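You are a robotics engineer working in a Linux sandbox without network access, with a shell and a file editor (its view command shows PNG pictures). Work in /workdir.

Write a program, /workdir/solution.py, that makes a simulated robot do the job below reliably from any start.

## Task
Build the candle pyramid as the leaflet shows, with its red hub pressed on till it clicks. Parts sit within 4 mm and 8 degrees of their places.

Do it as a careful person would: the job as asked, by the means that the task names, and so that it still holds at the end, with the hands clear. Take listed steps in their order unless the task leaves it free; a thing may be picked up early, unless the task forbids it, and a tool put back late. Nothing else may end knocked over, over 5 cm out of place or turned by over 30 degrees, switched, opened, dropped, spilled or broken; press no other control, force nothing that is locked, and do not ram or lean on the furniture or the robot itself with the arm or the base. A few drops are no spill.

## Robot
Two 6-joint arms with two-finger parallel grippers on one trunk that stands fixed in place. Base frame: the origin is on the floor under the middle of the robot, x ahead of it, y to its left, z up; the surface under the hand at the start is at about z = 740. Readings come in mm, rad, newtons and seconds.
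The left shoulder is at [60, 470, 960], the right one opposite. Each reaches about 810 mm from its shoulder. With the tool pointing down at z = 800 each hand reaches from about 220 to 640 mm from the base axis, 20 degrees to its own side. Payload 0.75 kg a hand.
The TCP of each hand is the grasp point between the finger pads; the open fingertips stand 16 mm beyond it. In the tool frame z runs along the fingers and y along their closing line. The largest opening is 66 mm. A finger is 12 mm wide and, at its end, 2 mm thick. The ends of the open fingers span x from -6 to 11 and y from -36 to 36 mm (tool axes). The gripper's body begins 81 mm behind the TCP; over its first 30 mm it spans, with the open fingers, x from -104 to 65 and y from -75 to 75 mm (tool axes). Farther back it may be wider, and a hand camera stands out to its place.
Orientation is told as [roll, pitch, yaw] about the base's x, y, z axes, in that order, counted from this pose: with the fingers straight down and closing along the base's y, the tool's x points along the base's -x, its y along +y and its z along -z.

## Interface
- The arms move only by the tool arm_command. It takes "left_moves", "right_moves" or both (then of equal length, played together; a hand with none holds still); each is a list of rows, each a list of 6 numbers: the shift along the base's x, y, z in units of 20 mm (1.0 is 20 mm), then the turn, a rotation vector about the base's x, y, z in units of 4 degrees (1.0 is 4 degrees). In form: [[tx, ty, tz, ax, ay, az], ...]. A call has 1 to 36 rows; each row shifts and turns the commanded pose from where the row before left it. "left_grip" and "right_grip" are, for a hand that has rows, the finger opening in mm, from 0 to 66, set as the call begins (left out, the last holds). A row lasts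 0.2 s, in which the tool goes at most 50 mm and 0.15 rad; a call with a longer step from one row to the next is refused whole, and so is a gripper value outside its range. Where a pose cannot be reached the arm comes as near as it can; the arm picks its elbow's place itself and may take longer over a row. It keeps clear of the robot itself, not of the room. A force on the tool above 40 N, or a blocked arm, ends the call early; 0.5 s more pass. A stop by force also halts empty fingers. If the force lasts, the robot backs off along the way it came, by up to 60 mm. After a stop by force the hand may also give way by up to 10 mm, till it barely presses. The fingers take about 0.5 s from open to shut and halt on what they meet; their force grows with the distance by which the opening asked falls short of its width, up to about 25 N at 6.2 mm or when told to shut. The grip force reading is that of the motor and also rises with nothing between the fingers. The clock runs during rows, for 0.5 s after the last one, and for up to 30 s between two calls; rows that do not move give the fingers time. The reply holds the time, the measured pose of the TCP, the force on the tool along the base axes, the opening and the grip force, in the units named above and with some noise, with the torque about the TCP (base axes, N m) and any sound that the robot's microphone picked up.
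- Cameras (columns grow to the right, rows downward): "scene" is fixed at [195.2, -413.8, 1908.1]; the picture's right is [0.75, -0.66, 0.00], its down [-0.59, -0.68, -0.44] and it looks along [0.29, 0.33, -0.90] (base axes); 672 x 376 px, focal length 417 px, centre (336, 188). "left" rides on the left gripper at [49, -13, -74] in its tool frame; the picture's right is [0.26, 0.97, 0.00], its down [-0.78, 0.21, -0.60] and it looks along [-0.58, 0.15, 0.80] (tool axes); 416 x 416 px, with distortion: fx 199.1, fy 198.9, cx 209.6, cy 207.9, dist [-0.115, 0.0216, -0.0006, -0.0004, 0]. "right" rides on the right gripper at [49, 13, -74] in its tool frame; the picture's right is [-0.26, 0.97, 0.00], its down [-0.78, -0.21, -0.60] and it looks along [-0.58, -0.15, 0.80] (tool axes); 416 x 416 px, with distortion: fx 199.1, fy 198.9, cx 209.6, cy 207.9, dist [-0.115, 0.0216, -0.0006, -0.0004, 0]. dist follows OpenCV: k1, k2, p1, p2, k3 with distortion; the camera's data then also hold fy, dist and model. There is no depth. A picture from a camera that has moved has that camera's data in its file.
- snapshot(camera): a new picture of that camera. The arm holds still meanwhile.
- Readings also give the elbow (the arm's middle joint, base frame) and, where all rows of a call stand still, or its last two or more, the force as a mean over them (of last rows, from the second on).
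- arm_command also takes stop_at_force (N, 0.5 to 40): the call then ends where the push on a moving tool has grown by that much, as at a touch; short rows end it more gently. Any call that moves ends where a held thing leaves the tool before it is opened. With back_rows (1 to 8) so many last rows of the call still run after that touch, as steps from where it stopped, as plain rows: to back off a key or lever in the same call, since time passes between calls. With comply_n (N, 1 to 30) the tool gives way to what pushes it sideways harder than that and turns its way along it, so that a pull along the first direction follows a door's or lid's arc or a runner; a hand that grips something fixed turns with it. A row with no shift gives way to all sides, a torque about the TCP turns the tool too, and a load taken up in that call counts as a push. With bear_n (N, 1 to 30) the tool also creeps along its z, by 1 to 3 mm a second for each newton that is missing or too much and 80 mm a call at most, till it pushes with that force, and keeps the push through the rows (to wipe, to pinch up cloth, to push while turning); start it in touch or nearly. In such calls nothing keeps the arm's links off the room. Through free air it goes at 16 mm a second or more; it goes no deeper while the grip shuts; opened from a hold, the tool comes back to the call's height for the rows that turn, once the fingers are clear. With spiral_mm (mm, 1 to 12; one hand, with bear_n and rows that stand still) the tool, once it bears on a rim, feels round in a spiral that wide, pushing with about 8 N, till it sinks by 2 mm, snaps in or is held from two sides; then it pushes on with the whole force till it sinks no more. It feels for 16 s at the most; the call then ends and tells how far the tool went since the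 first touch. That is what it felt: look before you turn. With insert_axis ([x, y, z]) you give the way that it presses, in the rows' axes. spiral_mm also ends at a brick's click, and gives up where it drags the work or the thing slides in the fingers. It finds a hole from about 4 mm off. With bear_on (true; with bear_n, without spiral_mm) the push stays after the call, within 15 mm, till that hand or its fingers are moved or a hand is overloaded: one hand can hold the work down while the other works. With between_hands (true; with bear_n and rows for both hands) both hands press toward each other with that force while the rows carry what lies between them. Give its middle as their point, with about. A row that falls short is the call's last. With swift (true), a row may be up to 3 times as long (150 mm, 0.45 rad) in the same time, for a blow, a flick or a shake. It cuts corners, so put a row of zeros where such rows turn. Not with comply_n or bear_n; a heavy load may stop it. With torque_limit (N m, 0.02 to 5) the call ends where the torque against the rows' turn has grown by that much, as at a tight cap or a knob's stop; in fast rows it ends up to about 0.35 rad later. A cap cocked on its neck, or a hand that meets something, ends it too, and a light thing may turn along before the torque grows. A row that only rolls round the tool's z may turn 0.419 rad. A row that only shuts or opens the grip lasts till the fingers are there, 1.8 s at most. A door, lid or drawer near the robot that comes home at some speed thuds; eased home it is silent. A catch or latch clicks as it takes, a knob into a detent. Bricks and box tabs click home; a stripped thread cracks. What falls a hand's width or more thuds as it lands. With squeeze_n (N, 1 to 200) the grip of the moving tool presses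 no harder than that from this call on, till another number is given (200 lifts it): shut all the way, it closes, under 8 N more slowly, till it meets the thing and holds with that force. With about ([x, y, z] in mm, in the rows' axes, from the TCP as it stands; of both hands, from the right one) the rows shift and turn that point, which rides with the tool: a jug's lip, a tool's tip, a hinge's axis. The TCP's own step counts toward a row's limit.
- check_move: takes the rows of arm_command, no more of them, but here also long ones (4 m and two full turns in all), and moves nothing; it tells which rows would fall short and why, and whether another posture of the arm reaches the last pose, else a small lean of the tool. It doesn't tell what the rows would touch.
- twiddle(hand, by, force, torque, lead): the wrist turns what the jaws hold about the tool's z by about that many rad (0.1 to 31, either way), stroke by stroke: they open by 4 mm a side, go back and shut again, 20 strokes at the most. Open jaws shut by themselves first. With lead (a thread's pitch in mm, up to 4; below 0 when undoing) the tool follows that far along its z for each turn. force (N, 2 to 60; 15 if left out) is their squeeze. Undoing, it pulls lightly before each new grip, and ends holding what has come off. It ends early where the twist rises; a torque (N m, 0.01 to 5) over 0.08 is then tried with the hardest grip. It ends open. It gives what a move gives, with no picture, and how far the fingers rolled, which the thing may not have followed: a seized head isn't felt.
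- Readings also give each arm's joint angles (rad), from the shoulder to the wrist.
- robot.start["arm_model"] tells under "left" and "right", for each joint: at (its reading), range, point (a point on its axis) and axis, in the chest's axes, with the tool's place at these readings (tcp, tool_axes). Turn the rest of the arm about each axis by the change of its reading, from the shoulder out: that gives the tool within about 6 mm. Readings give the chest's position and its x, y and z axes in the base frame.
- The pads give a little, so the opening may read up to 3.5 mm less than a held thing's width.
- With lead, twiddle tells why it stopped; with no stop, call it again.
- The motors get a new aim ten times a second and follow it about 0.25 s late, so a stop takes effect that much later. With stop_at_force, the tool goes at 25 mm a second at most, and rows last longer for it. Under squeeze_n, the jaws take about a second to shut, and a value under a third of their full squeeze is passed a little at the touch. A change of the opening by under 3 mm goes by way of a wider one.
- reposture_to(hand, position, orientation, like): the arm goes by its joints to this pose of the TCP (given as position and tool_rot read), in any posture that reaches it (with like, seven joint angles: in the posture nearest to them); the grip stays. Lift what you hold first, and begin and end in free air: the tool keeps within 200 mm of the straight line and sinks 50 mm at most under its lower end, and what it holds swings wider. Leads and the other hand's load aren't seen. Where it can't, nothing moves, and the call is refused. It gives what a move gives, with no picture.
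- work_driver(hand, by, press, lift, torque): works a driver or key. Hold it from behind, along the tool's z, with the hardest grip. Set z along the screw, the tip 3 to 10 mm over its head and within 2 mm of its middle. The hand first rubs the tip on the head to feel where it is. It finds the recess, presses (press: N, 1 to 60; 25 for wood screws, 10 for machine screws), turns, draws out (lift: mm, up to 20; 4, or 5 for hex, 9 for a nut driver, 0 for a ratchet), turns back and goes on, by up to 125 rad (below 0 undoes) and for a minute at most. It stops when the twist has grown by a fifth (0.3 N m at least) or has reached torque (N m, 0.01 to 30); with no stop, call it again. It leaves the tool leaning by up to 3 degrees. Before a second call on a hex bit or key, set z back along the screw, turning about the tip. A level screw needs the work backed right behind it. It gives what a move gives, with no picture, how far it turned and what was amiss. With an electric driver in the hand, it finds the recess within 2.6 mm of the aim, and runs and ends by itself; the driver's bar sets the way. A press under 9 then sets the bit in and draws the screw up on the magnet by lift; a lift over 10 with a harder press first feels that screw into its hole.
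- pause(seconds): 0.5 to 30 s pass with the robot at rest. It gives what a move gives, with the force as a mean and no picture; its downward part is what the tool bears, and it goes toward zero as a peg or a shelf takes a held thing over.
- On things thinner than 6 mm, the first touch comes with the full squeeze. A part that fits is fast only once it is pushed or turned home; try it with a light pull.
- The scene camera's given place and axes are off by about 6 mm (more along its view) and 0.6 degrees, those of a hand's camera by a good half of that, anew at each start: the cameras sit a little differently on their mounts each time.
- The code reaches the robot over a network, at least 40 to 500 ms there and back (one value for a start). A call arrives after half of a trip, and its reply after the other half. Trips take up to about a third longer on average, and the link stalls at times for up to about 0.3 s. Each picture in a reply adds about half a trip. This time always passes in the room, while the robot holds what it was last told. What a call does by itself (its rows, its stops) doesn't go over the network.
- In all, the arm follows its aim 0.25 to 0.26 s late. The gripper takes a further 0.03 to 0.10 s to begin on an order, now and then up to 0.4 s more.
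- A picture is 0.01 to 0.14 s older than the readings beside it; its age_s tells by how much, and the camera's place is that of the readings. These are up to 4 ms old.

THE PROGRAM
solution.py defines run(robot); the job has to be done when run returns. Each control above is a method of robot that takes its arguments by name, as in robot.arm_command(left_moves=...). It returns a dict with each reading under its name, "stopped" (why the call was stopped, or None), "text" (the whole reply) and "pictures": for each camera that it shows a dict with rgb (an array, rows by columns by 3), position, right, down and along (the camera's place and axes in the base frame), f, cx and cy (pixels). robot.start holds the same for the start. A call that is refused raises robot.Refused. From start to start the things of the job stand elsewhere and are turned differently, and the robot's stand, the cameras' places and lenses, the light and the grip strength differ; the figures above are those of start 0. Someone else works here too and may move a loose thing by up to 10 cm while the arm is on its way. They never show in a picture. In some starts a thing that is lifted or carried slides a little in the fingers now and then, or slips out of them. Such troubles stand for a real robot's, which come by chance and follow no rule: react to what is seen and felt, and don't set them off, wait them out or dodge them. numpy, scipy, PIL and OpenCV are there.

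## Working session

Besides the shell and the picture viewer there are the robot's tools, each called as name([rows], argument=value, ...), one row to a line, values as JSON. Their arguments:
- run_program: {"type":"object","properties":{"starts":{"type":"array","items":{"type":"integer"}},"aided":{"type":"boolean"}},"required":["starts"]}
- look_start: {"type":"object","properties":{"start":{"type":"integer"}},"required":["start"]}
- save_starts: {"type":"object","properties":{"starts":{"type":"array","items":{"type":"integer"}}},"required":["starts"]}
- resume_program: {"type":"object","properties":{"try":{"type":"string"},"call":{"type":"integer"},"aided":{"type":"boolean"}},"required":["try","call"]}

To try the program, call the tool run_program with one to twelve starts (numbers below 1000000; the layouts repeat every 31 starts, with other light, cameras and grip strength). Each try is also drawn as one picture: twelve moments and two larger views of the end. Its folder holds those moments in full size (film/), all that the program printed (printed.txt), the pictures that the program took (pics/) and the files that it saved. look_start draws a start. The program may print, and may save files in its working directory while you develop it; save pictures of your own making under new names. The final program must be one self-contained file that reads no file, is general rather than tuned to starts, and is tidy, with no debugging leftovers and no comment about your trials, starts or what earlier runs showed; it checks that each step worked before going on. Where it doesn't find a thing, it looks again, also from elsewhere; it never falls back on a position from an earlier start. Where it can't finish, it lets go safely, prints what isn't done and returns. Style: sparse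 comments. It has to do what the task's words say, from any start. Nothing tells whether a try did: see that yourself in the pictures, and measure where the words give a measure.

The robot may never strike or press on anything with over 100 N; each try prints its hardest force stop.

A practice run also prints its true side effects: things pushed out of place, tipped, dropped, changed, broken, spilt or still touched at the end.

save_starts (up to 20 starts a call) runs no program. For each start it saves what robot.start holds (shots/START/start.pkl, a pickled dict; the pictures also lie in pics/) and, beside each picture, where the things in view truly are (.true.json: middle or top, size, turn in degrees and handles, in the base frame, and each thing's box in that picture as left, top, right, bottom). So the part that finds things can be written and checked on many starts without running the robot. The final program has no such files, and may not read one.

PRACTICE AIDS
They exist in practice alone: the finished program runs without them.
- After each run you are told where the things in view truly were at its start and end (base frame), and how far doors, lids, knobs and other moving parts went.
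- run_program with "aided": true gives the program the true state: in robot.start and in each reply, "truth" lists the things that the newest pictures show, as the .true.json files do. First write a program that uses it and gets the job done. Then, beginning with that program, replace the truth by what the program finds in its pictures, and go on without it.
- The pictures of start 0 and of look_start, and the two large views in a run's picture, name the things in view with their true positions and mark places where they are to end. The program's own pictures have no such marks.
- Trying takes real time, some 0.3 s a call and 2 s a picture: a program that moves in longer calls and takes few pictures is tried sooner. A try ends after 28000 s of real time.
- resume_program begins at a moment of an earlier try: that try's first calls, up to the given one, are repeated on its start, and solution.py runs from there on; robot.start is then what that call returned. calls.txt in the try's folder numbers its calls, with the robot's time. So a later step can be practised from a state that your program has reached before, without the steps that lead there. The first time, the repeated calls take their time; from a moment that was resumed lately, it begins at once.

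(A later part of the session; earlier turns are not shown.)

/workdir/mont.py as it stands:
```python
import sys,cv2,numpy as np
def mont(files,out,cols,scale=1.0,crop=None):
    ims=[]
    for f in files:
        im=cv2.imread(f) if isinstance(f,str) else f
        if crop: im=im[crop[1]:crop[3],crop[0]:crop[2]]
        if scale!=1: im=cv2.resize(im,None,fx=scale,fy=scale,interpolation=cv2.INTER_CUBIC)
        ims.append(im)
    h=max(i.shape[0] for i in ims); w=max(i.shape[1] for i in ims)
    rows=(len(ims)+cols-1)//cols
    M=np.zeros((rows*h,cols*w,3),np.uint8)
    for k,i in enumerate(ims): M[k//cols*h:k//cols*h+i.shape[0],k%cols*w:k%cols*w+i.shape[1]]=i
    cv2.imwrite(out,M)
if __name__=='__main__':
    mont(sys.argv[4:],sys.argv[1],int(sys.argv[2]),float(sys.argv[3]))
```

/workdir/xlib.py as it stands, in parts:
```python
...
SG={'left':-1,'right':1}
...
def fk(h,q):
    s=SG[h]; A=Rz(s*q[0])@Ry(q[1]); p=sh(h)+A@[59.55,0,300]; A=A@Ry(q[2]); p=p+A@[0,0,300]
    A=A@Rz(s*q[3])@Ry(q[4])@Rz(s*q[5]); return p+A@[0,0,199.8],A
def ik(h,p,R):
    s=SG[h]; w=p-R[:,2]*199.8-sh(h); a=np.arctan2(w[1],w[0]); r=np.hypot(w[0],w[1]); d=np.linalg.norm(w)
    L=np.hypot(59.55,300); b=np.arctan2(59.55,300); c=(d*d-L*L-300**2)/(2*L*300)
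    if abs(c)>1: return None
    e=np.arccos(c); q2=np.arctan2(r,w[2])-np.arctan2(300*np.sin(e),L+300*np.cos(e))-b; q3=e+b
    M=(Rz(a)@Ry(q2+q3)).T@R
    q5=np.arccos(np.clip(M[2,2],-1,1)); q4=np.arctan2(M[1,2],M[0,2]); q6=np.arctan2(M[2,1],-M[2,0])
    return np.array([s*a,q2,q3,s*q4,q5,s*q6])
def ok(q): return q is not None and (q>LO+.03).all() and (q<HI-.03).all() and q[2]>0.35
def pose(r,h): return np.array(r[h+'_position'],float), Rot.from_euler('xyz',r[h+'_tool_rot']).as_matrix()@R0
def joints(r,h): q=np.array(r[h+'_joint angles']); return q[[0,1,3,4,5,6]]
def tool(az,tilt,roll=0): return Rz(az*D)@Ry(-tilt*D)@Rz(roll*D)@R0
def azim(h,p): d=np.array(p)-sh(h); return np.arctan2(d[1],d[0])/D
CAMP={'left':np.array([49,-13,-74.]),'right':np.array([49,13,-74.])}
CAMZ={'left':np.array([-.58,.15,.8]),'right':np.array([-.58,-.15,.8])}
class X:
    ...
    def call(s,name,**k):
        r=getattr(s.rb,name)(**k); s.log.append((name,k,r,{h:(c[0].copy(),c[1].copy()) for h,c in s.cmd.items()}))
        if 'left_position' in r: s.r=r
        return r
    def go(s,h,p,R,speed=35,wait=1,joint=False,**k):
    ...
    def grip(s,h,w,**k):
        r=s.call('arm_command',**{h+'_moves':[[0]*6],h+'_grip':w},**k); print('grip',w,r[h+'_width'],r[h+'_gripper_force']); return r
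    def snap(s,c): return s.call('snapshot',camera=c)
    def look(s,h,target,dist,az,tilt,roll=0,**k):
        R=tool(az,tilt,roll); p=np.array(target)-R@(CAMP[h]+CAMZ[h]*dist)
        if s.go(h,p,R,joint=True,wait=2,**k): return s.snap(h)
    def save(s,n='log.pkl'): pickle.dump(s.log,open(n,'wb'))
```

run_program(starts=[31,33,36,37])

```text
start 31: the program ran to its end; ended at 113 s after 108 calls; force stops 0; side effects: none; picture: runs/006_start31/film.png
truly, at the start (base frame, mm): pyramid base middle [484.0, 4.0, 760.0], turned -85.0 degrees; turntable middle [579.0, -512.0, 835.0], turned 41.0 degrees; little fir tree middle [380.0, 163.0, 772.0], turned -178.0 degrees; pyramid candle middle [323.0, 427.0, 782.0], turned -94.0 degrees; little fir tree middle [345.0, 297.0, 772.0], turned -118.0 degrees; pyramid candle middle [320.0, 382.0, 782.0], turned -94.0 degrees; little fir tree middle [291.0, 75.0, 772.0], turned 111.0 degrees; pyramid candle middle [316.0, 337.0, 782.0], turned -94.0 degrees; turned pillar middle [504.0, -216.0, 841.0], turned -76.0 degrees; turned pillar middle [514.0, -260.0, 841.0], turned -76.0 degrees; turned pillar middle [525.0, -303.0, 841.0], turned -76.0 degrees; three-armed yoke middle [366.0, -220.0, 745.0], turned -88.0 degrees; pyramid vane middle [579.0, 436.0, 747.0], turned -12.0 degrees; pyramid vane middle [508.0, 365.0, 765.0], turned 0.0 degrees; pyramid vane middle [404.0, 346.0, 747.0], turned 79.0 degrees; pyramid vane middle [508.0, 265.0, 765.0], turned 0.0 degrees
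truly, at the end (base frame, mm): pyramid base middle [484.0, 4.0, 760.0], turned -85.0 degrees; turntable middle [579.0, -512.0, 835.0], turned 41.0 degrees; little fir tree middle [380.0, 163.0, 772.0], turned -178.0 degrees; pyramid candle middle [323.0, 427.0, 782.0], turned -94.0 degrees; little fir tree middle [345.0, 297.0, 772.0], turned -118.0 degrees; pyramid candle middle [320.0, 382.0, 782.0], turned -94.0 degrees; little fir tree middle [291.0, 75.0, 772.0], turned 111.0 degrees; pyramid candle middle [316.0, 337.0, 782.0], turned -94.0 degrees; turned pillar middle [504.0, -216.0, 841.0], turned -76.0 degrees; turned pillar middle [514.0, -260.0, 841.0], turned -76.0 degrees; turned pillar middle [525.0, -303.0, 841.0], turned -76.0 degrees; three-armed yoke middle [366.0, -220.0, 745.0], turned -88.0 degrees; pyramid vane middle [579.0, 436.0, 747.0], turned -12.0 degrees; pyramid vane middle [508.0, 365.0, 765.0], turned 0.0 degrees; pyramid vane middle [404.0, 346.0, 747.0], turned 79.0 degrees; pyramid vane middle [508.0, 265.0, 765.0], turned 0.0 degrees
start 18:01:18
19.547244787216187 19.4 100.4859688282013 112.7 1.5392221609751384 1.3849539756774902 7.1032938957214355
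end 18:03:12

start 33: the program ran to its end; ended at 104 s after 108 calls; force stops 0; side effects: none; picture: runs/006_start33/film.png
truly, at the start (base frame, mm): pyramid base middle [409.0, -51.0, 760.0], turned 177.0 degrees; turntable middle [607.0, -449.0, 835.0], turned 32.0 degrees; little fir tree middle [332.0, 262.0, 772.0], turned 38.0 degrees; pyramid candle middle [239.0, 307.0, 782.0], turned -85.0 degrees; little fir tree middle [240.0, 22.0, 772.0], turned 70.0 degrees; pyramid candle middle [244.0, 262.0, 782.0], turned -85.0 degrees; little fir tree middle [238.0, 432.0, 772.0], turned -64.0 degrees; pyramid candle middle [248.0, 217.0, 782.0], turned -85.0 degrees; turned pillar middle [488.0, -278.0, 841.0], turned -88.0 degrees; turned pillar middle [489.0, -323.0, 841.0], turned -88.0 degrees; turned pillar middle [490.0, -368.0, 841.0], turned -88.0 degrees; three-armed yoke middle [335.0, -269.0, 745.0], turned -175.0 degrees; pyramid vane middle [523.0, 428.0, 747.0], turned 93.0 degrees; pyramid vane middle [346.0, 437.0, 747.0], turned 94.0 degrees; pyramid vane middle [483.0, 259.0, 765.0], turned -3.0 degrees; pyramid vane middle [481.0, 209.0, 765.0], turned -3.0 degrees
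truly, at the end (base frame, mm): pyramid base middle [409.0, -51.0, 760.0], turned 177.0 degrees; turntable middle [607.0, -449.0, 835.0], turned 32.0 degrees; little fir tree middle [332.0, 262.0, 772.0], turned 38.0 degrees; pyramid candle middle [239.0, 307.0, 782.0], turned -85.0 degrees; little fir tree middle [240.0, 22.0, 772.0], turned 70.0 degrees; pyramid candle middle [244.0, 262.0, 782.0], turned -85.0 degrees; little fir tree middle [238.0, 432.0, 772.0], turned -64.0 degrees; pyramid candle middle [248.0, 217.0, 782.0], turned -85.0 degrees; turned pillar middle [488.0, -278.0, 841.0], turned -88.0 degrees; turned pillar middle [489.0, -323.0, 841.0], turned -88.0 degrees; turned pillar middle [490.0, -368.0, 841.0], turned -88.0 degrees; three-armed yoke middle [335.0, -269.0, 745.0], turned -175.0 degrees; pyramid vane middle [523.0, 428.0, 747.0], turned 93.0 degrees; pyramid vane middle [346.0, 437.0, 747.0], turned 94.0 degrees; pyramid vane middle [483.0, 259.0, 765.0], turned -3.0 degrees; pyramid vane middle [481.0, 209.0, 765.0], turned -3.0 degrees
start 18:01:18
19.102270126342773 18.1 96.14024758338928 103.6 1.330354372660319 1.2035961151123047 7.061126470565796
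end 18:03:06

start 36: the program ran to its end; ended at 100 s after 108 calls; force stops 0; side effects: none; picture: runs/006_start36/film.png
truly, at the start (base frame, mm): pyramid base middle [409.0, -133.0, 760.0], turned -88.0 degrees; turntable middle [702.0, -449.0, 844.0], turned 121.0 degrees; little fir tree middle [245.0, -181.0, 772.0], turned -114.0 degrees; pyramid candle middle [235.0, 262.0, 782.0], turned -92.0 degrees; little fir tree middle [449.0, 360.0, 772.0], turned 12.0 degrees; pyramid candle middle [233.0, 217.0, 782.0], turned -92.0 degrees; little fir tree middle [582.0, 190.0, 772.0], turned 129.0 degrees; pyramid candle middle [232.0, 172.0, 782.0], turned -92.0 degrees; turned pillar middle [488.0, -340.0, 841.0], turned -90.0 degrees; turned pillar middle [488.0, -385.0, 841.0], turned -90.0 degrees; turned pillar middle [488.0, -430.0, 841.0], turned -90.0 degrees; three-armed yoke middle [306.0, -353.0, 745.0], turned 53.0 degrees; pyramid vane middle [531.0, 349.0, 747.0], turned -80.0 degrees; pyramid vane middle [330.0, 250.0, 747.0], turned 83.0 degrees; pyramid vane middle [458.0, 165.0, 765.0], turned 0.0 degrees; pyramid vane middle [535.0, 82.0, 747.0], turned -17.0 degrees
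truly, at the end (base frame, mm): pyramid base middle [409.0, -133.0, 760.0], turned -88.0 degrees; turntable middle [702.0, -449.0, 844.0], turned 121.0 degrees; little fir tree middle [245.0, -181.0, 772.0], turned -114.0 degrees; pyramid candle middle [235.0, 262.0, 782.0], turned -92.0 degrees; little fir tree middle [449.0, 360.0, 772.0], turned 12.0 degrees; pyramid candle middle [233.0, 217.0, 782.0], turned -92.0 degrees; little fir tree middle [582.0, 190.0, 772.0], turned 129.0 degrees; pyramid candle middle [232.0, 172.0, 782.0], turned -92.0 degrees; turned pillar middle [488.0, -385.0, 841.0], turned -90.0 degrees; turned pillar middle [488.0, -430.0, 841.0], turned -90.0 degrees; three-armed yoke middle [306.0, -353.0, 745.0], turned 53.0 degrees; pyramid vane middle [531.0, 349.0, 747.0], turned -80.0 degrees; pyramid vane middle [330.0, 250.0, 747.0], turned 83.0 degrees; pyramid vane middle [458.0, 165.0, 765.0], turned 0.0 degrees; pyramid vane middle [535.0, 82.0, 747.0], turned -17.0 degrees; pyramid vane middle [581.0, -296.0, 747.0], turned -103.0 degrees
start 18:01:17
18.717593669891357 17.6 92.71337461471558 100.0 1.3363895416259766 1.1727547645568848 7.033965349197388
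end 18:03:02

start 37: the program ran to its end; ended at 111 s after 108 calls; force stops 0; side effects: none; picture: runs/006_start37/film.png
truly, at the start (base frame, mm): pyramid base middle [466.0, 39.0, 760.0], turned 93.0 degrees; turntable middle [637.0, -161.0, 844.0], turned 94.0 degrees; little fir tree middle [236.0, 119.0, 772.0], turned 65.0 degrees; pyramid candle middle [241.0, 474.0, 782.0], turned -92.0 degrees; little fir tree middle [342.0, 379.0, 772.0], turned -160.0 degrees; pyramid candle middle [239.0, 429.0, 782.0], turned -92.0 degrees; little fir tree middle [553.0, 335.0, 772.0], turned 147.0 degrees; pyramid candle middle [238.0, 384.0, 782.0], turned -92.0 degrees; turned pillar middle [486.0, -133.0, 841.0], turned -96.0 degrees; turned pillar middle [481.0, -178.0, 841.0], turned -96.0 degrees; turned pillar middle [476.0, -223.0, 841.0], turned -96.0 degrees; three-armed yoke middle [331.0, -188.0, 745.0], turned 7.0 degrees; pyramid vane middle [604.0, 435.0, 747.0], turned 115.0 degrees; pyramid vane middle [451.0, 414.0, 765.0], turned 1.0 degrees; pyramid vane middle [452.0, 364.0, 765.0], turned 1.0 degrees; pyramid vane middle [453.0, 314.0, 765.0], turned 1.0 degrees
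truly, at the end (base frame, mm): pyramid base middle [466.0, 39.0, 760.0], turned 93.0 degrees; turntable middle [637.0, -161.0, 844.0], turned 94.0 degrees; little fir tree middle [236.0, 119.0, 772.0], turned 65.0 degrees; pyramid candle middle [241.0, 474.0, 782.0], turned -92.0 degrees; little fir tree middle [342.0, 379.0, 772.0], turned -160.0 degrees; pyramid candle middle [239.0, 429.0, 782.0], turned -92.0 degrees; little fir tree middle [553.0, 335.0, 772.0], turned 147.0 degrees; pyramid candle middle [238.0, 384.0, 782.0], turned -92.0 degrees; turned pillar middle [486.0, -133.0, 841.0], turned -96.0 degrees; turned pillar middle [481.0, -178.0, 841.0], turned -96.0 degrees; turned pillar middle [476.0, -223.0, 841.0], turned -96.0 degrees; three-armed yoke middle [331.0, -188.0, 745.0], turned 7.0 degrees; pyramid vane middle [604.0, 435.0, 747.0], turned 115.0 degrees; pyramid vane middle [451.0, 414.0, 765.0], turned 1.0 degrees; pyramid vane middle [452.0, 364.0, 765.0], turned 1.0 degrees; pyramid vane middle [453.0, 314.0, 765.0], turned 1.0 degrees
start 18:01:18
19.853790283203125 19.3 100.5862922668457 110.4 1.5789214769999187 1.347630262374878 7.130575180053711
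end 18:03:12
```

```bash
cd /workdir; cat > an2.py <<'E'
from xlib import *
np.set_printoptions(precision=1,suppress=True,linewidth=200)
print([4,8,12,16,20,24,28,24,20,16,12,8,4,0,-4,-8,0])
for f in ['runs/006_start31/log.pkl','runs/006_start33/log.pkl','runs/006_start36/log.pkl']:
    L=[e for e in pickle.load(open(f,'rb')) if e[0]=='arm_command']; h='right'
    q0=ik(h,*L[0][3][h])
    Q=np.array([ik(h,*pose(e[2],h))-q0 for e in L])*1000
    print(f,Q[0])
    for j in range(6):
        print(j,Q[1+17*j:18+17*j,j]/(1 if j<3 else 2),'others',np.ptp(Q[1+17*j:18+17*j],axis=0))
    if '31' in f:
        for e in L[18:35]: print(e[2]['right_wrist_force'],e[2]['right_wrist_torque'],end=' ')
        print()
L=pickle.load(open('runs/005_start0/log.pkl','rb'))
S={}
for e in L:
    if e[0]=='snapshot':
        for t in e[2]['truth']: S[(t['name'],tuple(t['centre']))]=t
for k in S:
    if 'hub' in k[0] or 'vane' in k[0] or 'rack' in k[0]: print(S[k])
print(set(k[0] for k in S))
E
python3 an2.py
```

```text
[4, 8, 12, 16, 20, 24, 28, 24, 20, 16, 12, 8, 4, 0, -4, -8, 0]
runs/006_start31/log.pkl [ -6.   13.6 -13.7  26.   19.1 -18.9]
0 [ -6.9  -7.   -2.3  -0.6   4.7   8.2  13.4  14.7  13.5  10.3   5.7   1.3  -1.4  -7.6 -11.3 -16.3 -16.6] others [31.3  4.5  4.4  8.3  5.5 11.1]
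1 [ 8.7  7.9  7.9  8.  10.2 13.  14.7 14.6 15.3 15.5 15.2 15.1 14.9 14.7  9.9  6.5  5.4] others [ 5.  10.1  5.6 12.2 12.5 12.8]
2 [-2.7 -1.   0.7  4.3 13.2 15.6 16.9 17.5 18.3 16.6 10.6  8.4  2.   1.7 -3.9 -8.1 -6.3] others [ 1.8  1.9 26.3  5.8  9.9  4.9]
3 [20.7 23.1 26.8 30.1 35.8 38.  41.3 42.  37.5 32.8 28.6 25.7 22.7 17.8 11.5  8.  15.6] others [ 1.9  1.8  3.9 68.  10.2  9.4]
4 [10.1 12.9 21.1 20.9 28.9 29.4 34.6 34.3 28.  26.8 20.8 19.3 16.   8.1  6.7  2.2  5.6] others [ 2.1  2.5  2.7  9.5 64.8  6.4]
5 [-14.8 -13.8  -5.3  -5.2   4.7   7.6  10.3  10.4   8.8   1.9   4.   -1.5  -8.3  -8.2 -16.8 -20.1 -16.4] others [ 1.8  2.3  3.8  9.5 12.5 61. ]
[5.5, 3.7, 1.2] [-0.03, 0.11, 0.05] [5.5, 3.3, 1.5] [-0.08, 0.1, 0.08] [-0.7, -0.9, -1.0] [0.0, -0.02, 0.05] [2.9, 1.1, 3.0] [-0.09, 0.1, 0.07] [-1.6, -2.6, 0.8] [-0.04, -0.01, 0.1] [-3.1, -3.7, 1.1] [0.03, -0.1, 0.09] [0.2, -0.9, 2.4] [-0.1, 0.06, 0.06] [-3.5, -3.6, -0.6] [0.03, -0.1, 0.1] [-1.9, -2.9, -1.7] [0.04, -0.06, 0.11] [0.7, -0.4, -0.5] [-0.07, 0.06, 0.07] [-2.3, -2.5, -2.2] [0.06, -0.07, 0.07] [1.0, 0.8, -1.3] [-0.11, 0.0, 0.01] [3.3, 2.6, -1.6] [0.0, 0.12, -0.04] [4.0, 3.2, -1.2] [-0.09, 0.04, 0.04] [6.0, 4.4, -1.3] [-0.05, 0.1, 0.04] [4.5, 3.6, -2.6] [0.08, -0.06, 0.01] [2.8, 2.6, -1.0] [0.07, 0.01, -0.01] 
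runs/006_start33/log.pkl [ -6.4  16.3  -7.3  30.8  12.1 -21.3]
0 [ -6.6  -6.   -3.6   0.6   3.4   5.7  11.4  12.1  11.7  10.8   4.3   4.2  -0.5  -4.2  -6.8 -11.7 -11.3] others [23.8  5.1  4.3 11.5  9.8 12.9]
1 [10.4 11.  11.3 10.7 13.8 18.6 22.  22.1 22.  22.  22.3 21.3 21.6 18.6 14.3 10.3  9.7] others [ 0.6 12.6  2.3  6.6 10.7  6.9]
2 [ 0.3  2.1  2.8  8.4 13.7 21.4 21.9 23.  23.  19.6 16.1 14.3 12.1  9.3  2.3 -0.8 -1.9] others [ 0.9  2.5 24.9  5.5 12.9  3.5]
3 [21.  24.6 24.6 31.7 36.7 36.8 42.4 38.9 37.4 33.8 29.  24.1 20.8 16.8 15.9  7.  14.6] others [ 1.4  2.8  3.1 70.9  9.2  4.7]
4 [ 8.  12.2 16.4 22.2 28.3 29.5 35.3 32.7 30.7 23.6 21.3 14.9 13.4 10.1  6.7  1.5  4.9] others [ 1.7  2.   2.1  9.7 67.5  3.7]
5 [ -9.3  -7.5  -6.5  -2.6   1.8  11.1  15.1  10.5   8.4   5.    3.    0.1  -6.4 -12.4 -14.4 -21.4 -18.5] others [ 1.5  2.8  4.   9.6 11.1 73. ]
runs/006_start36/log.pkl [  0.3 -10.9   6.8  23.9   5.1 -16.7]
0 [  0.6  -0.    0.8   1.    8.6  11.5  13.6  12.9  13.2  11.1   2.6   3.1  -1.8  -8.3  -9.1 -11.6 -12.2] others [25.8  9.4  7.6 15.3 16.4 18.6]
1 [-0.   3.1  3.8  7.6 12.8 15.3 24.3 25.1 24.8 25.4 24.6 24.7 23.6 19.6 13.  12.9 11.2] others [ 1.2 25.4  2.5  7.7 12.3 12.5]
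2 [ 3.4 11.  11.  21.  21.5 21.4 28.6 26.7 25.9 23.5 22.5 13.5 10.3  8.3  0.8  0.2  0.6] others [ 1.4  3.1 28.4  7.5 11.8  4.3]
3 [15.2 18.5 23.7 29.5 32.5 37.7 38.3 39.3 34.5 31.7 26.  22.2 19.4 16.3 12.9  7.8 13. ] others [ 1.6  3.4  6.4 63.1  8.9  7.2]
4 [ 6.7 12.7 13.8 22.1 23.1 28.1 34.4 31.9 30.3 24.3 20.4 17.7 10.   9.4  5.1  0.9  6. ] others [ 1.4  1.7  4.2  9.5 66.9  9. ]
5 [ -7.6  -6.6  -2.1   0.1   4.5   7.6  12.4  12.2   8.8   8.7   3.9   2.3  -3.3  -5.8 -16.1 -18.1 -17.6] others [ 2.   3.2  7.4 10.5 16.3 60.9]
{'name': 'pyramid vane', 'centre': [579.0, 436.0, 747.0], 'size': [116.0, 36.0, 35.0], 'yaw': -12.0, 'tilt': 36, 'foot_top_z': [713.0, 781.0]}
{'name': 'pyramid vane', 'centre': [508.0, 365.0, 765.0], 'size': [116.0, 36.0, 35.0], 'yaw': 0.0, 'tilt': 2, 'foot_top_z': [746.0, 784.0]}
{'name': 'pyramid vane', 'centre': [404.0, 346.0, 747.0], 'size': [116.0, 36.0, 35.0], 'yaw': 79.0, 'tilt': 36, 'foot_top_z': [713.0, 781.0]}
{'name': 'pyramid vane', 'centre': [508.0, 265.0, 765.0], 'size': [116.0, 36.0, 35.0], 'yaw': 0.0, 'tilt': 2, 'foot_top_z': [746.0, 784.0]}
{'turned pillar', 'three-armed yoke', 'little fir tree', 'pyramid vane', 'pyramid base', 'pyramid candle', 'turntable'}
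```

```bash
cd /workdir; cat > solution.py <<'E'
import sys; sys.path.insert(0,'/workdir')
from xlib import *
import io,contextlib
def low(p,R):
    P=np.array([[a,b,c] for a,b,c in [(0,40,16),(0,-40,16),(-104,75,-81),(-104,-75,-81),(65,75,-81),(65,-75,-81),(70,0,-60),(-104,0,-150),(0,0,-200)]])@R.T+p
    return P
def safe(p,R):
    P=low(p,R); return (P[:,2]>np.where(P[:,1]<-60,975,850)).all()
def run(robot):
  x=X(robot); rng=np.random.default_rng(int(x.r['pictures']['scene']['f']*10))
  with contextlib.redirect_stdout(open('out.txt','w')):
    B=np.array([t['centre'] for t in x.r['truth'] if 'base' in t['name']][0])
    park={h:(np.array([260,-420*SG[h],1060]),tool(10*SG[h],10)) for h in SG}
    for h in SG: x.go(h,*park[h],joint=True)
    for i in range(12): x.call('pause',seconds=0.5)
    x.snap('scene')
    for h in ('left','right'):
        C=[]
        while len(C)<40:
            tg=B+rng.normal(size=3)*[35,35,0]; R=tool(azim(h,B)+rng.uniform(-40,40),rng.uniform(-25,55),rng.uniform(-170,170)*rng.uniform(0,1))
            p=tg-R@(CAMP[h]+CAMZ[h]*rng.uniform(190,380)); q=ik(h,p,R)
            if ok(q) and q[4]>0.35 and safe(p,R) and (R@CAMZ[h])[2]<-0.45: C.append((q,p,R))
        q0=ik(h,*x.cmd[h])
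        while C:
            C.sort(key=lambda c:abs(c[0]-q0).max())
            q,p,R=C.pop(0)
            if not all(safe(*fk(h,q0+(q-q0)*t)) for t in np.linspace(0,1,10)): continue
            x.go(h,p,R,joint=True,wait=1); x.snap(h); q0=q
        p,R=x.cmd[h]
        x.go(h,*fk(h,np.array([q0[0],q0[1]-0.25,q0[2],*q0[3:]])),joint=True)
        x.go(h,*park[h],joint=True)
    # look at the left gripper with the right camera
    G=np.array([430,70,1060.])
    x.go('left',G,tool(-45,60,0),joint=True)
    for w in (66,14):
        x.grip('left',w)
        for roll in ((0,45,90,135,170,-45,-90,-135) if w==66 else (-90,-45,0,90)):
            x.go('left',G,tool(-45,60,roll),joint=True)
            x.look('right',G+[-45,45,40],290,45,55,0)
    x.save()
E
```

```text
(no output)
```

run_program(starts=[3,40,52], aided=true)

```text
start 3: the program ran to its end; ended at 267 s after 192 calls; force stops 0; side effects: none; picture: runs/007_start3/film.png
truly, at the start (base frame, mm): pyramid base middle [403.0, 3.0, 760.0], turned 97.0 degrees; turntable middle [544.0, -250.0, 844.0], turned -53.0 degrees; little fir tree middle [238.0, 12.0, 751.0], turned -83.0 degrees; pyramid candle middle [197.0, 360.0, 782.0], turned -90.0 degrees; little fir tree middle [562.0, 247.0, 772.0], turned 144.0 degrees; pyramid candle middle [197.0, 315.0, 782.0], turned -90.0 degrees; little fir tree middle [243.0, 493.0, 751.0], turned 132.0 degrees; pyramid candle middle [197.0, 270.0, 782.0], turned -90.0 degrees; turned pillar middle [434.0, -175.0, 841.0], turned -91.0 degrees; turned pillar middle [433.0, -220.0, 841.0], turned -91.0 degrees; turned pillar middle [432.0, -265.0, 841.0], turned -91.0 degrees; three-armed yoke middle [276.0, -264.0, 745.0], turned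 -78.0 degrees; pyramid vane middle [409.0, 424.0, 765.0], turned 0.0 degrees; pyramid vane middle [420.0, 534.0, 747.0], turned -165.0 degrees; pyramid vane middle [409.0, 324.0, 765.0], turned 0.0 degrees; pyramid vane middle [275.0, 252.0, 747.0], turned -85.0 degrees
truly, at the end (base frame, mm): pyramid base middle [403.0, 3.0, 760.0], turned 97.0 degrees; turntable middle [544.0, -250.0, 844.0], turned -53.0 degrees; little fir tree middle [238.0, 12.0, 751.0], turned -83.0 degrees; pyramid candle middle [197.0, 360.0, 782.0], turned -90.0 degrees; little fir tree middle [562.0, 247.0, 772.0], turned 144.0 degrees; pyramid candle middle [197.0, 315.0, 782.0], turned -90.0 degrees; little fir tree middle [243.0, 493.0, 751.0], turned 132.0 degrees; pyramid candle middle [197.0, 270.0, 782.0], turned -90.0 degrees; turned pillar middle [434.0, -175.0, 841.0], turned -91.0 degrees; turned pillar middle [433.0, -220.0, 841.0], turned -91.0 degrees; turned pillar middle [432.0, -265.0, 841.0], turned -91.0 degrees; three-armed yoke middle [276.0, -264.0, 745.0], turned -78.0 degrees; pyramid vane middle [409.0, 424.0, 765.0], turned 0.0 degrees; pyramid vane middle [420.0, 534.0, 747.0], turned -165.0 degrees; pyramid vane middle [409.0, 324.0, 765.0], turned 0.0 degrees; pyramid vane middle [275.0, 252.0, 747.0], turned -85.0 degrees

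start 40: the program ran to its end; ended at 306 s after 208 calls; force stops 0; side effects: none; picture: runs/007_start40/film.png
truly, at the start (base frame, mm): pyramid base middle [316.0, -6.0, 760.0], turned -178.0 degrees; turntable middle [421.0, -478.0, 835.0], turned -39.0 degrees; little fir tree middle [510.0, 138.0, 772.0], turned 107.0 degrees; pyramid candle middle [220.0, 397.0, 782.0], turned -83.0 degrees; little fir tree middle [340.0, 389.0, 772.0], turned 154.0 degrees; pyramid candle middle [225.0, 352.0, 782.0], turned -83.0 degrees; little fir tree middle [345.0, 157.0, 772.0], turned -43.0 degrees; pyramid candle middle [230.0, 307.0, 782.0], turned -83.0 degrees; turned pillar middle [449.0, -180.0, 841.0], turned -91.0 degrees; turned pillar middle [448.0, -225.0, 841.0], turned -91.0 degrees; turned pillar middle [447.0, -270.0, 841.0], turned -91.0 degrees; three-armed yoke middle [321.0, -224.0, 745.0], turned -93.0 degrees; pyramid vane middle [560.0, 430.0, 747.0], turned -4.0 degrees; pyramid vane middle [567.0, 242.0, 747.0], turned 69.0 degrees; pyramid vane middle [458.0, 315.0, 765.0], turned 0.0 degrees; pyramid vane middle [500.0, -34.0, 747.0], turned 86.0 degrees
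truly, at the end (base frame, mm): pyramid base middle [316.0, -6.0, 760.0], turned -178.0 degrees; turntable middle [421.0, -478.0, 835.0], turned -39.0 degrees; little fir tree middle [510.0, 138.0, 772.0], turned 107.0 degrees; pyramid candle middle [220.0, 397.0, 782.0], turned -83.0 degrees; little fir tree middle [340.0, 389.0, 772.0], turned 154.0 degrees; pyramid candle middle [225.0, 352.0, 782.0], turned -83.0 degrees; little fir tree middle [345.0, 157.0, 772.0], turned -43.0 degrees; pyramid candle middle [230.0, 307.0, 782.0], turned -83.0 degrees; turned pillar middle [449.0, -180.0, 841.0], turned -91.0 degrees; turned pillar middle [448.0, -225.0, 841.0], turned -91.0 degrees; turned pillar middle [447.0, -270.0, 841.0], turned -91.0 degrees; three-armed yoke middle [321.0, -224.0, 745.0], turned -93.0 degrees; pyramid vane middle [560.0, 430.0, 747.0], turned -4.0 degrees; pyramid vane middle [567.0, 242.0, 747.0], turned 69.0 degrees; pyramid vane middle [458.0, 315.0, 765.0], turned 0.0 degrees; pyramid vane middle [500.0, -34.0, 747.0], turned 86.0 degrees

start 52: the program ran to its end; ended at 315 s after 201 calls; force stops 0; side effects: none; picture: runs/007_start52/film.png
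truly, at the start (base frame, mm): pyramid base middle [316.0, -43.0, 760.0], turned 172.0 degrees; turntable middle [604.0, -498.0, 835.0], turned -125.0 degrees; little fir tree middle [346.0, 414.0, 772.0], turned -21.0 degrees; pyramid candle middle [222.0, 369.0, 782.0], turned -80.0 degrees; little fir tree middle [352.0, 149.0, 772.0], turned 60.0 degrees; pyramid candle middle [230.0, 325.0, 782.0], turned -80.0 degrees; little fir tree middle [573.0, 281.0, 772.0], turned -144.0 degrees; pyramid candle middle [238.0, 280.0, 782.0], turned -80.0 degrees; turned pillar middle [595.0, -212.0, 841.0], turned -96.0 degrees; turned pillar middle [590.0, -257.0, 841.0], turned -96.0 degrees; turned pillar middle [586.0, -302.0, 841.0], turned -96.0 degrees; three-armed yoke middle [379.0, -288.0, 745.0], turned 174.0 degrees; pyramid vane middle [458.0, 365.0, 765.0], turned 0.0 degrees; pyramid vane middle [458.0, 315.0, 765.0], turned 0.0 degrees; pyramid vane middle [465.0, 474.0, 747.0], turned 53.0 degrees; pyramid vane middle [458.0, 215.0, 765.0], turned 0.0 degrees
truly, at the end (base frame, mm): pyramid base middle [316.0, -43.0, 760.0], turned 172.0 degrees; turntable middle [604.0, -498.0, 835.0], turned -125.0 degrees; little fir tree middle [346.0, 414.0, 772.0], turned -21.0 degrees; pyramid candle middle [222.0, 369.0, 782.0], turned -80.0 degrees; little fir tree middle [352.0, 149.0, 772.0], turned 60.0 degrees; pyramid candle middle [230.0, 325.0, 782.0], turned -80.0 degrees; little fir tree middle [573.0, 281.0, 772.0], turned -144.0 degrees; pyramid candle middle [238.0, 280.0, 782.0], turned -80.0 degrees; turned pillar middle [595.0, -212.0, 841.0], turned -96.0 degrees; turned pillar middle [590.0, -257.0, 841.0], turned -96.0 degrees; turned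 pillar middle [586.0, -302.0, 841.0], turned -96.0 degrees; three-armed yoke middle [379.0, -288.0, 745.0], turned 174.0 degrees; pyramid vane middle [458.0, 365.0, 765.0], turned 0.0 degrees; pyramid vane middle [458.0, 315.0, 765.0], turned 0.0 degrees; pyramid vane middle [465.0, 474.0, 747.0], turned 53.0 degrees; pyramid vane middle [458.0, 215.0, 765.0], turned 0.0 degrees
```

```bash
cd /workdir; cat > an3.py <<'E'
from xlib import *
from mont import *
np.set_printoptions(precision=1,suppress=True,linewidth=200)
L=pickle.load(open('runs/007_start3/log.pkl','rb'))
for e in L:
    if e[0]=='pause': print(e[2]['time'],e[2]['left_position'],np.array(e[2]['left_tool_rot'])*1e3,joints(e[2],'left')*1e3,e[2]['left_wrist_force'],e[2]['right_position'])
S=[e for e in L if e[0]=='snapshot']
print(len(S), S[5][2]['text'])
I=[cv2.rotate(list(e[2]['pictures'].values())[0]['rgb'][...,::-1].copy(),cv2.ROTATE_180) for e in S[-12:]]
mont(I,'v/a.png',4,1.2)
E
python3 an3.py; grep -h "reach\|UNRE" runs/007_*/out.txt | head
```

```text
8.0 [261.8, 420.0, 1064.8] [  -5. -180. -162.] [ 253. -623. 2119.  -10. 1468.   89.] [4.1, 0.2, 3.3] [260.5, -419.7, 1067.4]
9.2 [261.7, 420.0, 1064.7] [  -5. -180. -162.] [ 253. -625. 2119.  -10. 1468.   89.] [2.9, -0.1, 3.0] [260.4, -419.7, 1067.3]
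10.4 [261.7, 420.0, 1064.6] [  -5. -180. -162.] [ 253. -625. 2119.  -10. 1468.   89.] [2.9, 0.9, 2.0] [260.4, -419.8, 1067.1]
11.6 [261.6, 420.0, 1064.5] [  -5. -180. -164.] [ 253. -625. 2119.  -10. 1468.   89.] [3.0, -0.9, 2.7] [260.6, -419.9, 1066.8]
12.7 [261.5, 420.0, 1064.4] [  -5. -180. -164.] [ 253. -625. 2121.  -10. 1468.   89.] [3.2, 0.2, 2.4] [260.5, -419.9, 1066.7]
13.9 [261.5, 420.0, 1064.4] [  -5. -180. -164.] [ 253. -625. 2121.  -10. 1468.   89.] [2.1, 0.8, 1.5] [260.4, -419.9, 1066.6]
15.1 [261.4, 419.9, 1064.3] [  -5. -180. -164.] [ 253. -625. 2121.  -10. 1468.   89.] [1.5, 0.0, 1.7] [260.4, -419.9, 1066.5]
16.3 [261.4, 419.9, 1064.3] [  -5. -180. -164.] [ 253. -625. 2121.  -10. 1468.   89.] [3.2, -0.3, 2.3] [260.3, -420.0, 1066.5]
17.4 [261.4, 419.9, 1064.0] [  -5. -180. -164.] [ 253. -625. 2121.  -10. 1468.   89.] [3.4, -0.8, 2.3] [260.2, -420.0, 1066.4]
18.6 [261.3, 419.9, 1064.0] [  -5. -180. -164.] [ 253. -625. 2121.  -10. 1468.   87.] [1.9, 0.1, 1.2] [260.2, -420.0, 1066.3]
19.8 [261.3, 419.9, 1063.9] [  -5. -180. -164.] [ 255. -625. 2121.  -10. 1468.   87.] [1.8, 0.2, 1.6] [260.1, -420.0, 1066.3]
21.0 [261.2, 419.9, 1063.9] [  -5. -180. -166.] [ 255. -625. 2122.  -10. 1468.   87.] [2.1, 0.0, 1.5] [259.8, -419.9, 1065.9]
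80 taken
UNREACH [ 430.   70. 1060.] [ 0.84244685  0.09225851  1.79491597 -0.23506721  0.21363091 -3.05766607]
UNREACH [ 430.   70. 1060.] [ 0.84244685  0.09225851  1.79491597 -0.23506721  0.21363091 -3.05766607]
UNREACH [ 430.   70. 1060.] [ 0.84244685  0.09225851  1.79491597 -0.23506721  0.21363091 -3.05766607]
```

View /workdir/v/a.png

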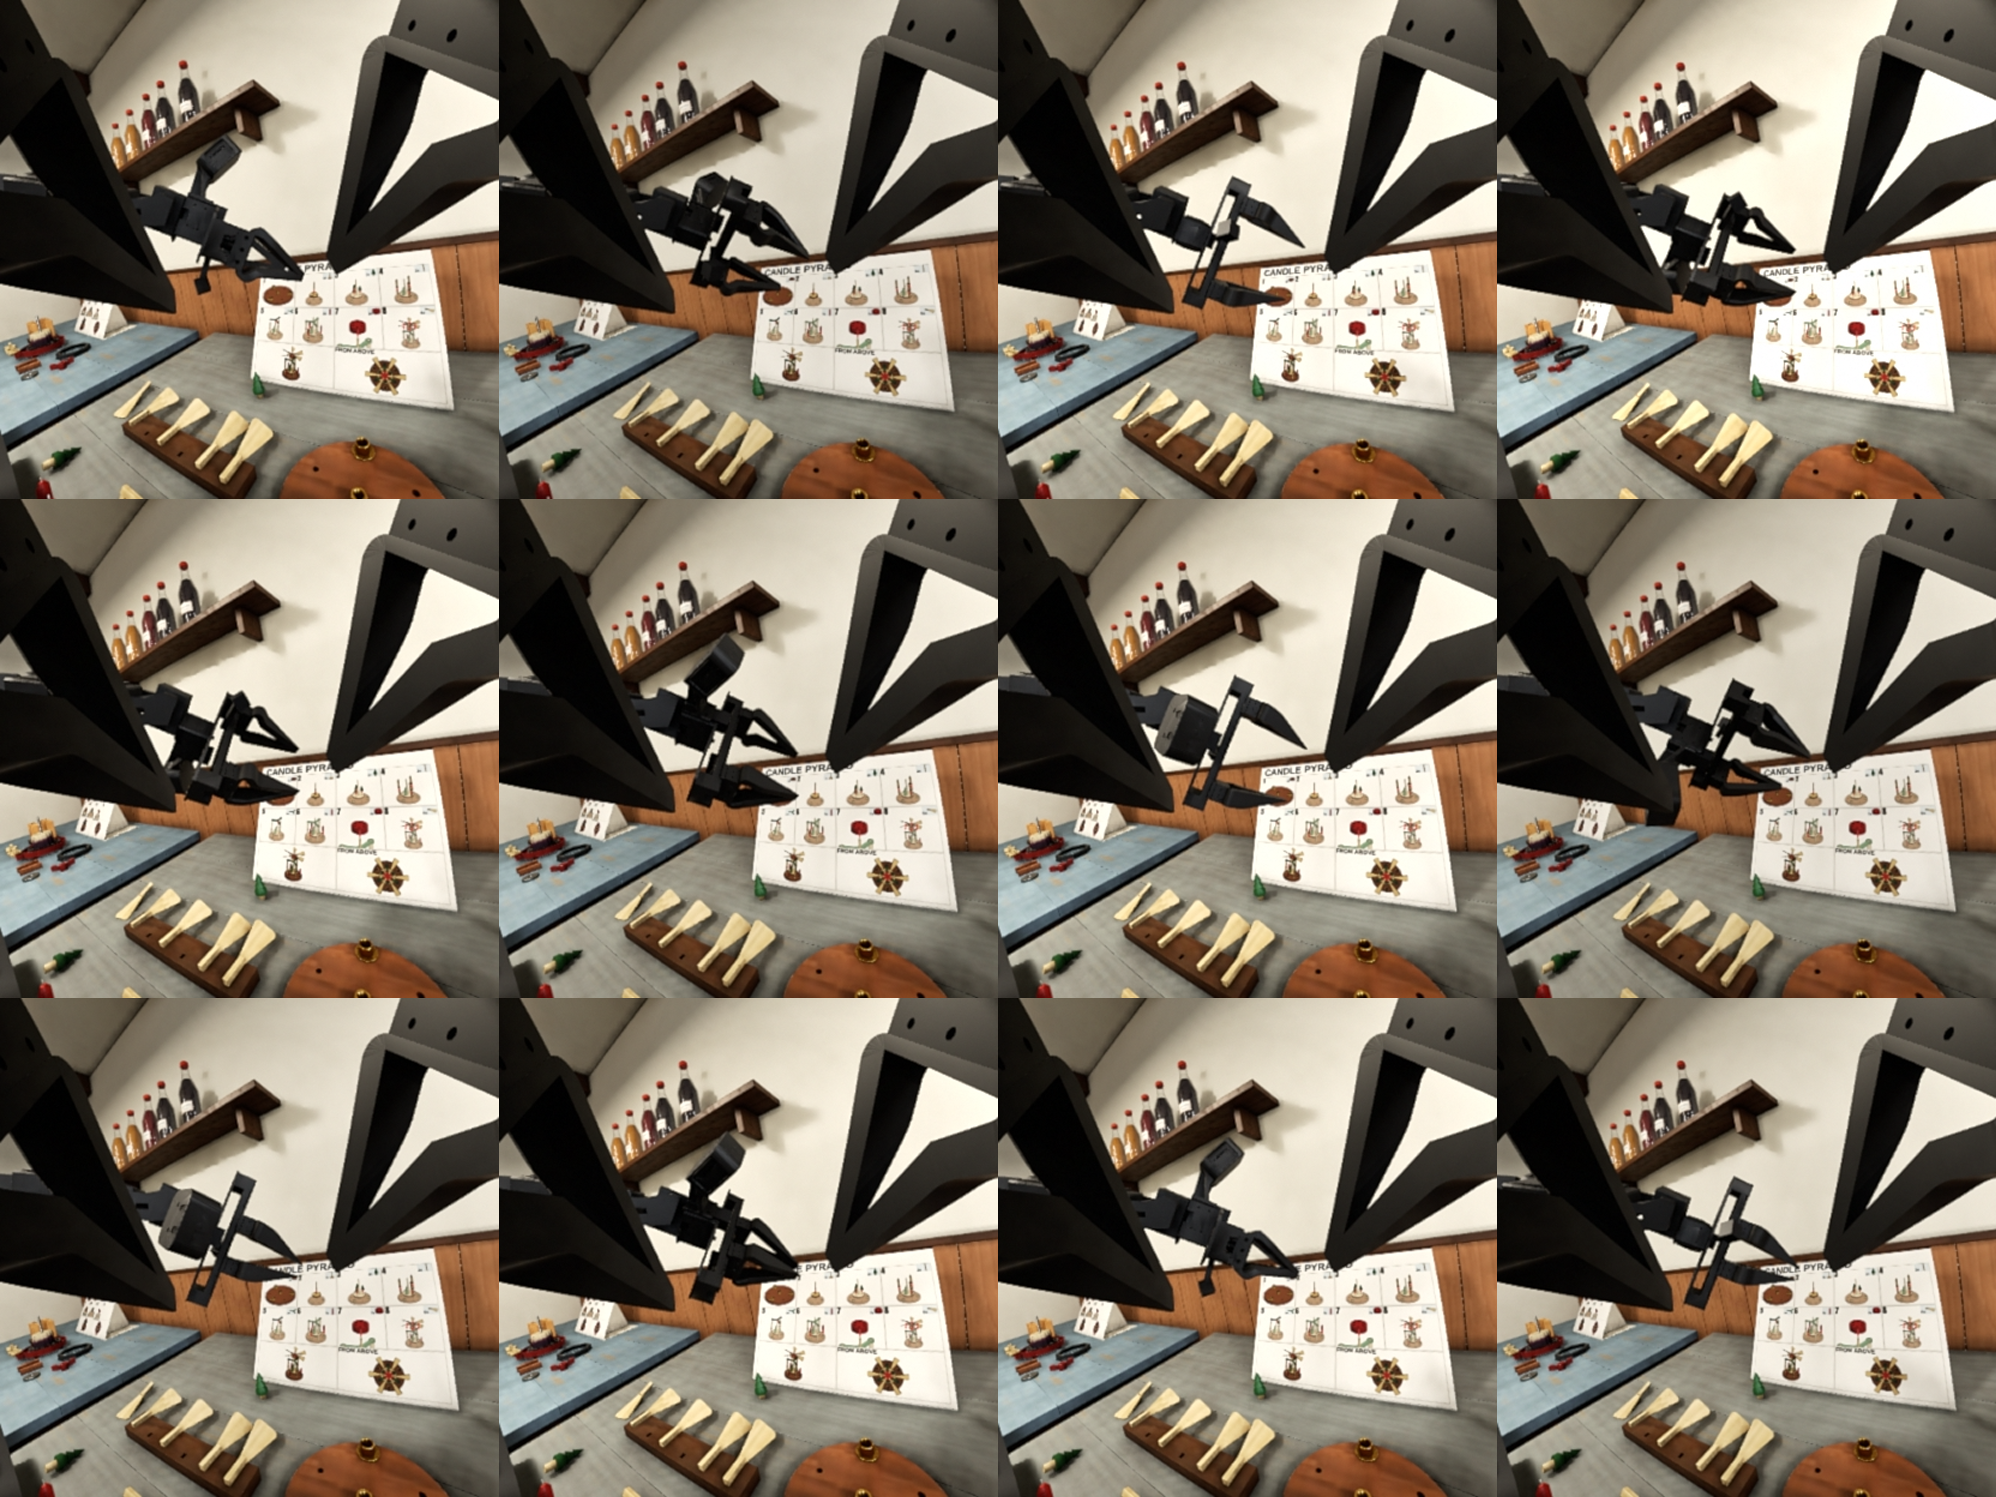

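```bash
cd /workdir; python3 -c "
from mont import *
I=[cv2.rotate(cv2.imread(f'shots/{s}/pics/000_{c}.png'),cv2.ROTATE_180) for s in range(10,26) for c in ('left','right')]
mont(I,'v/a.png',8,0.6)"
```

```text
(no output)
```

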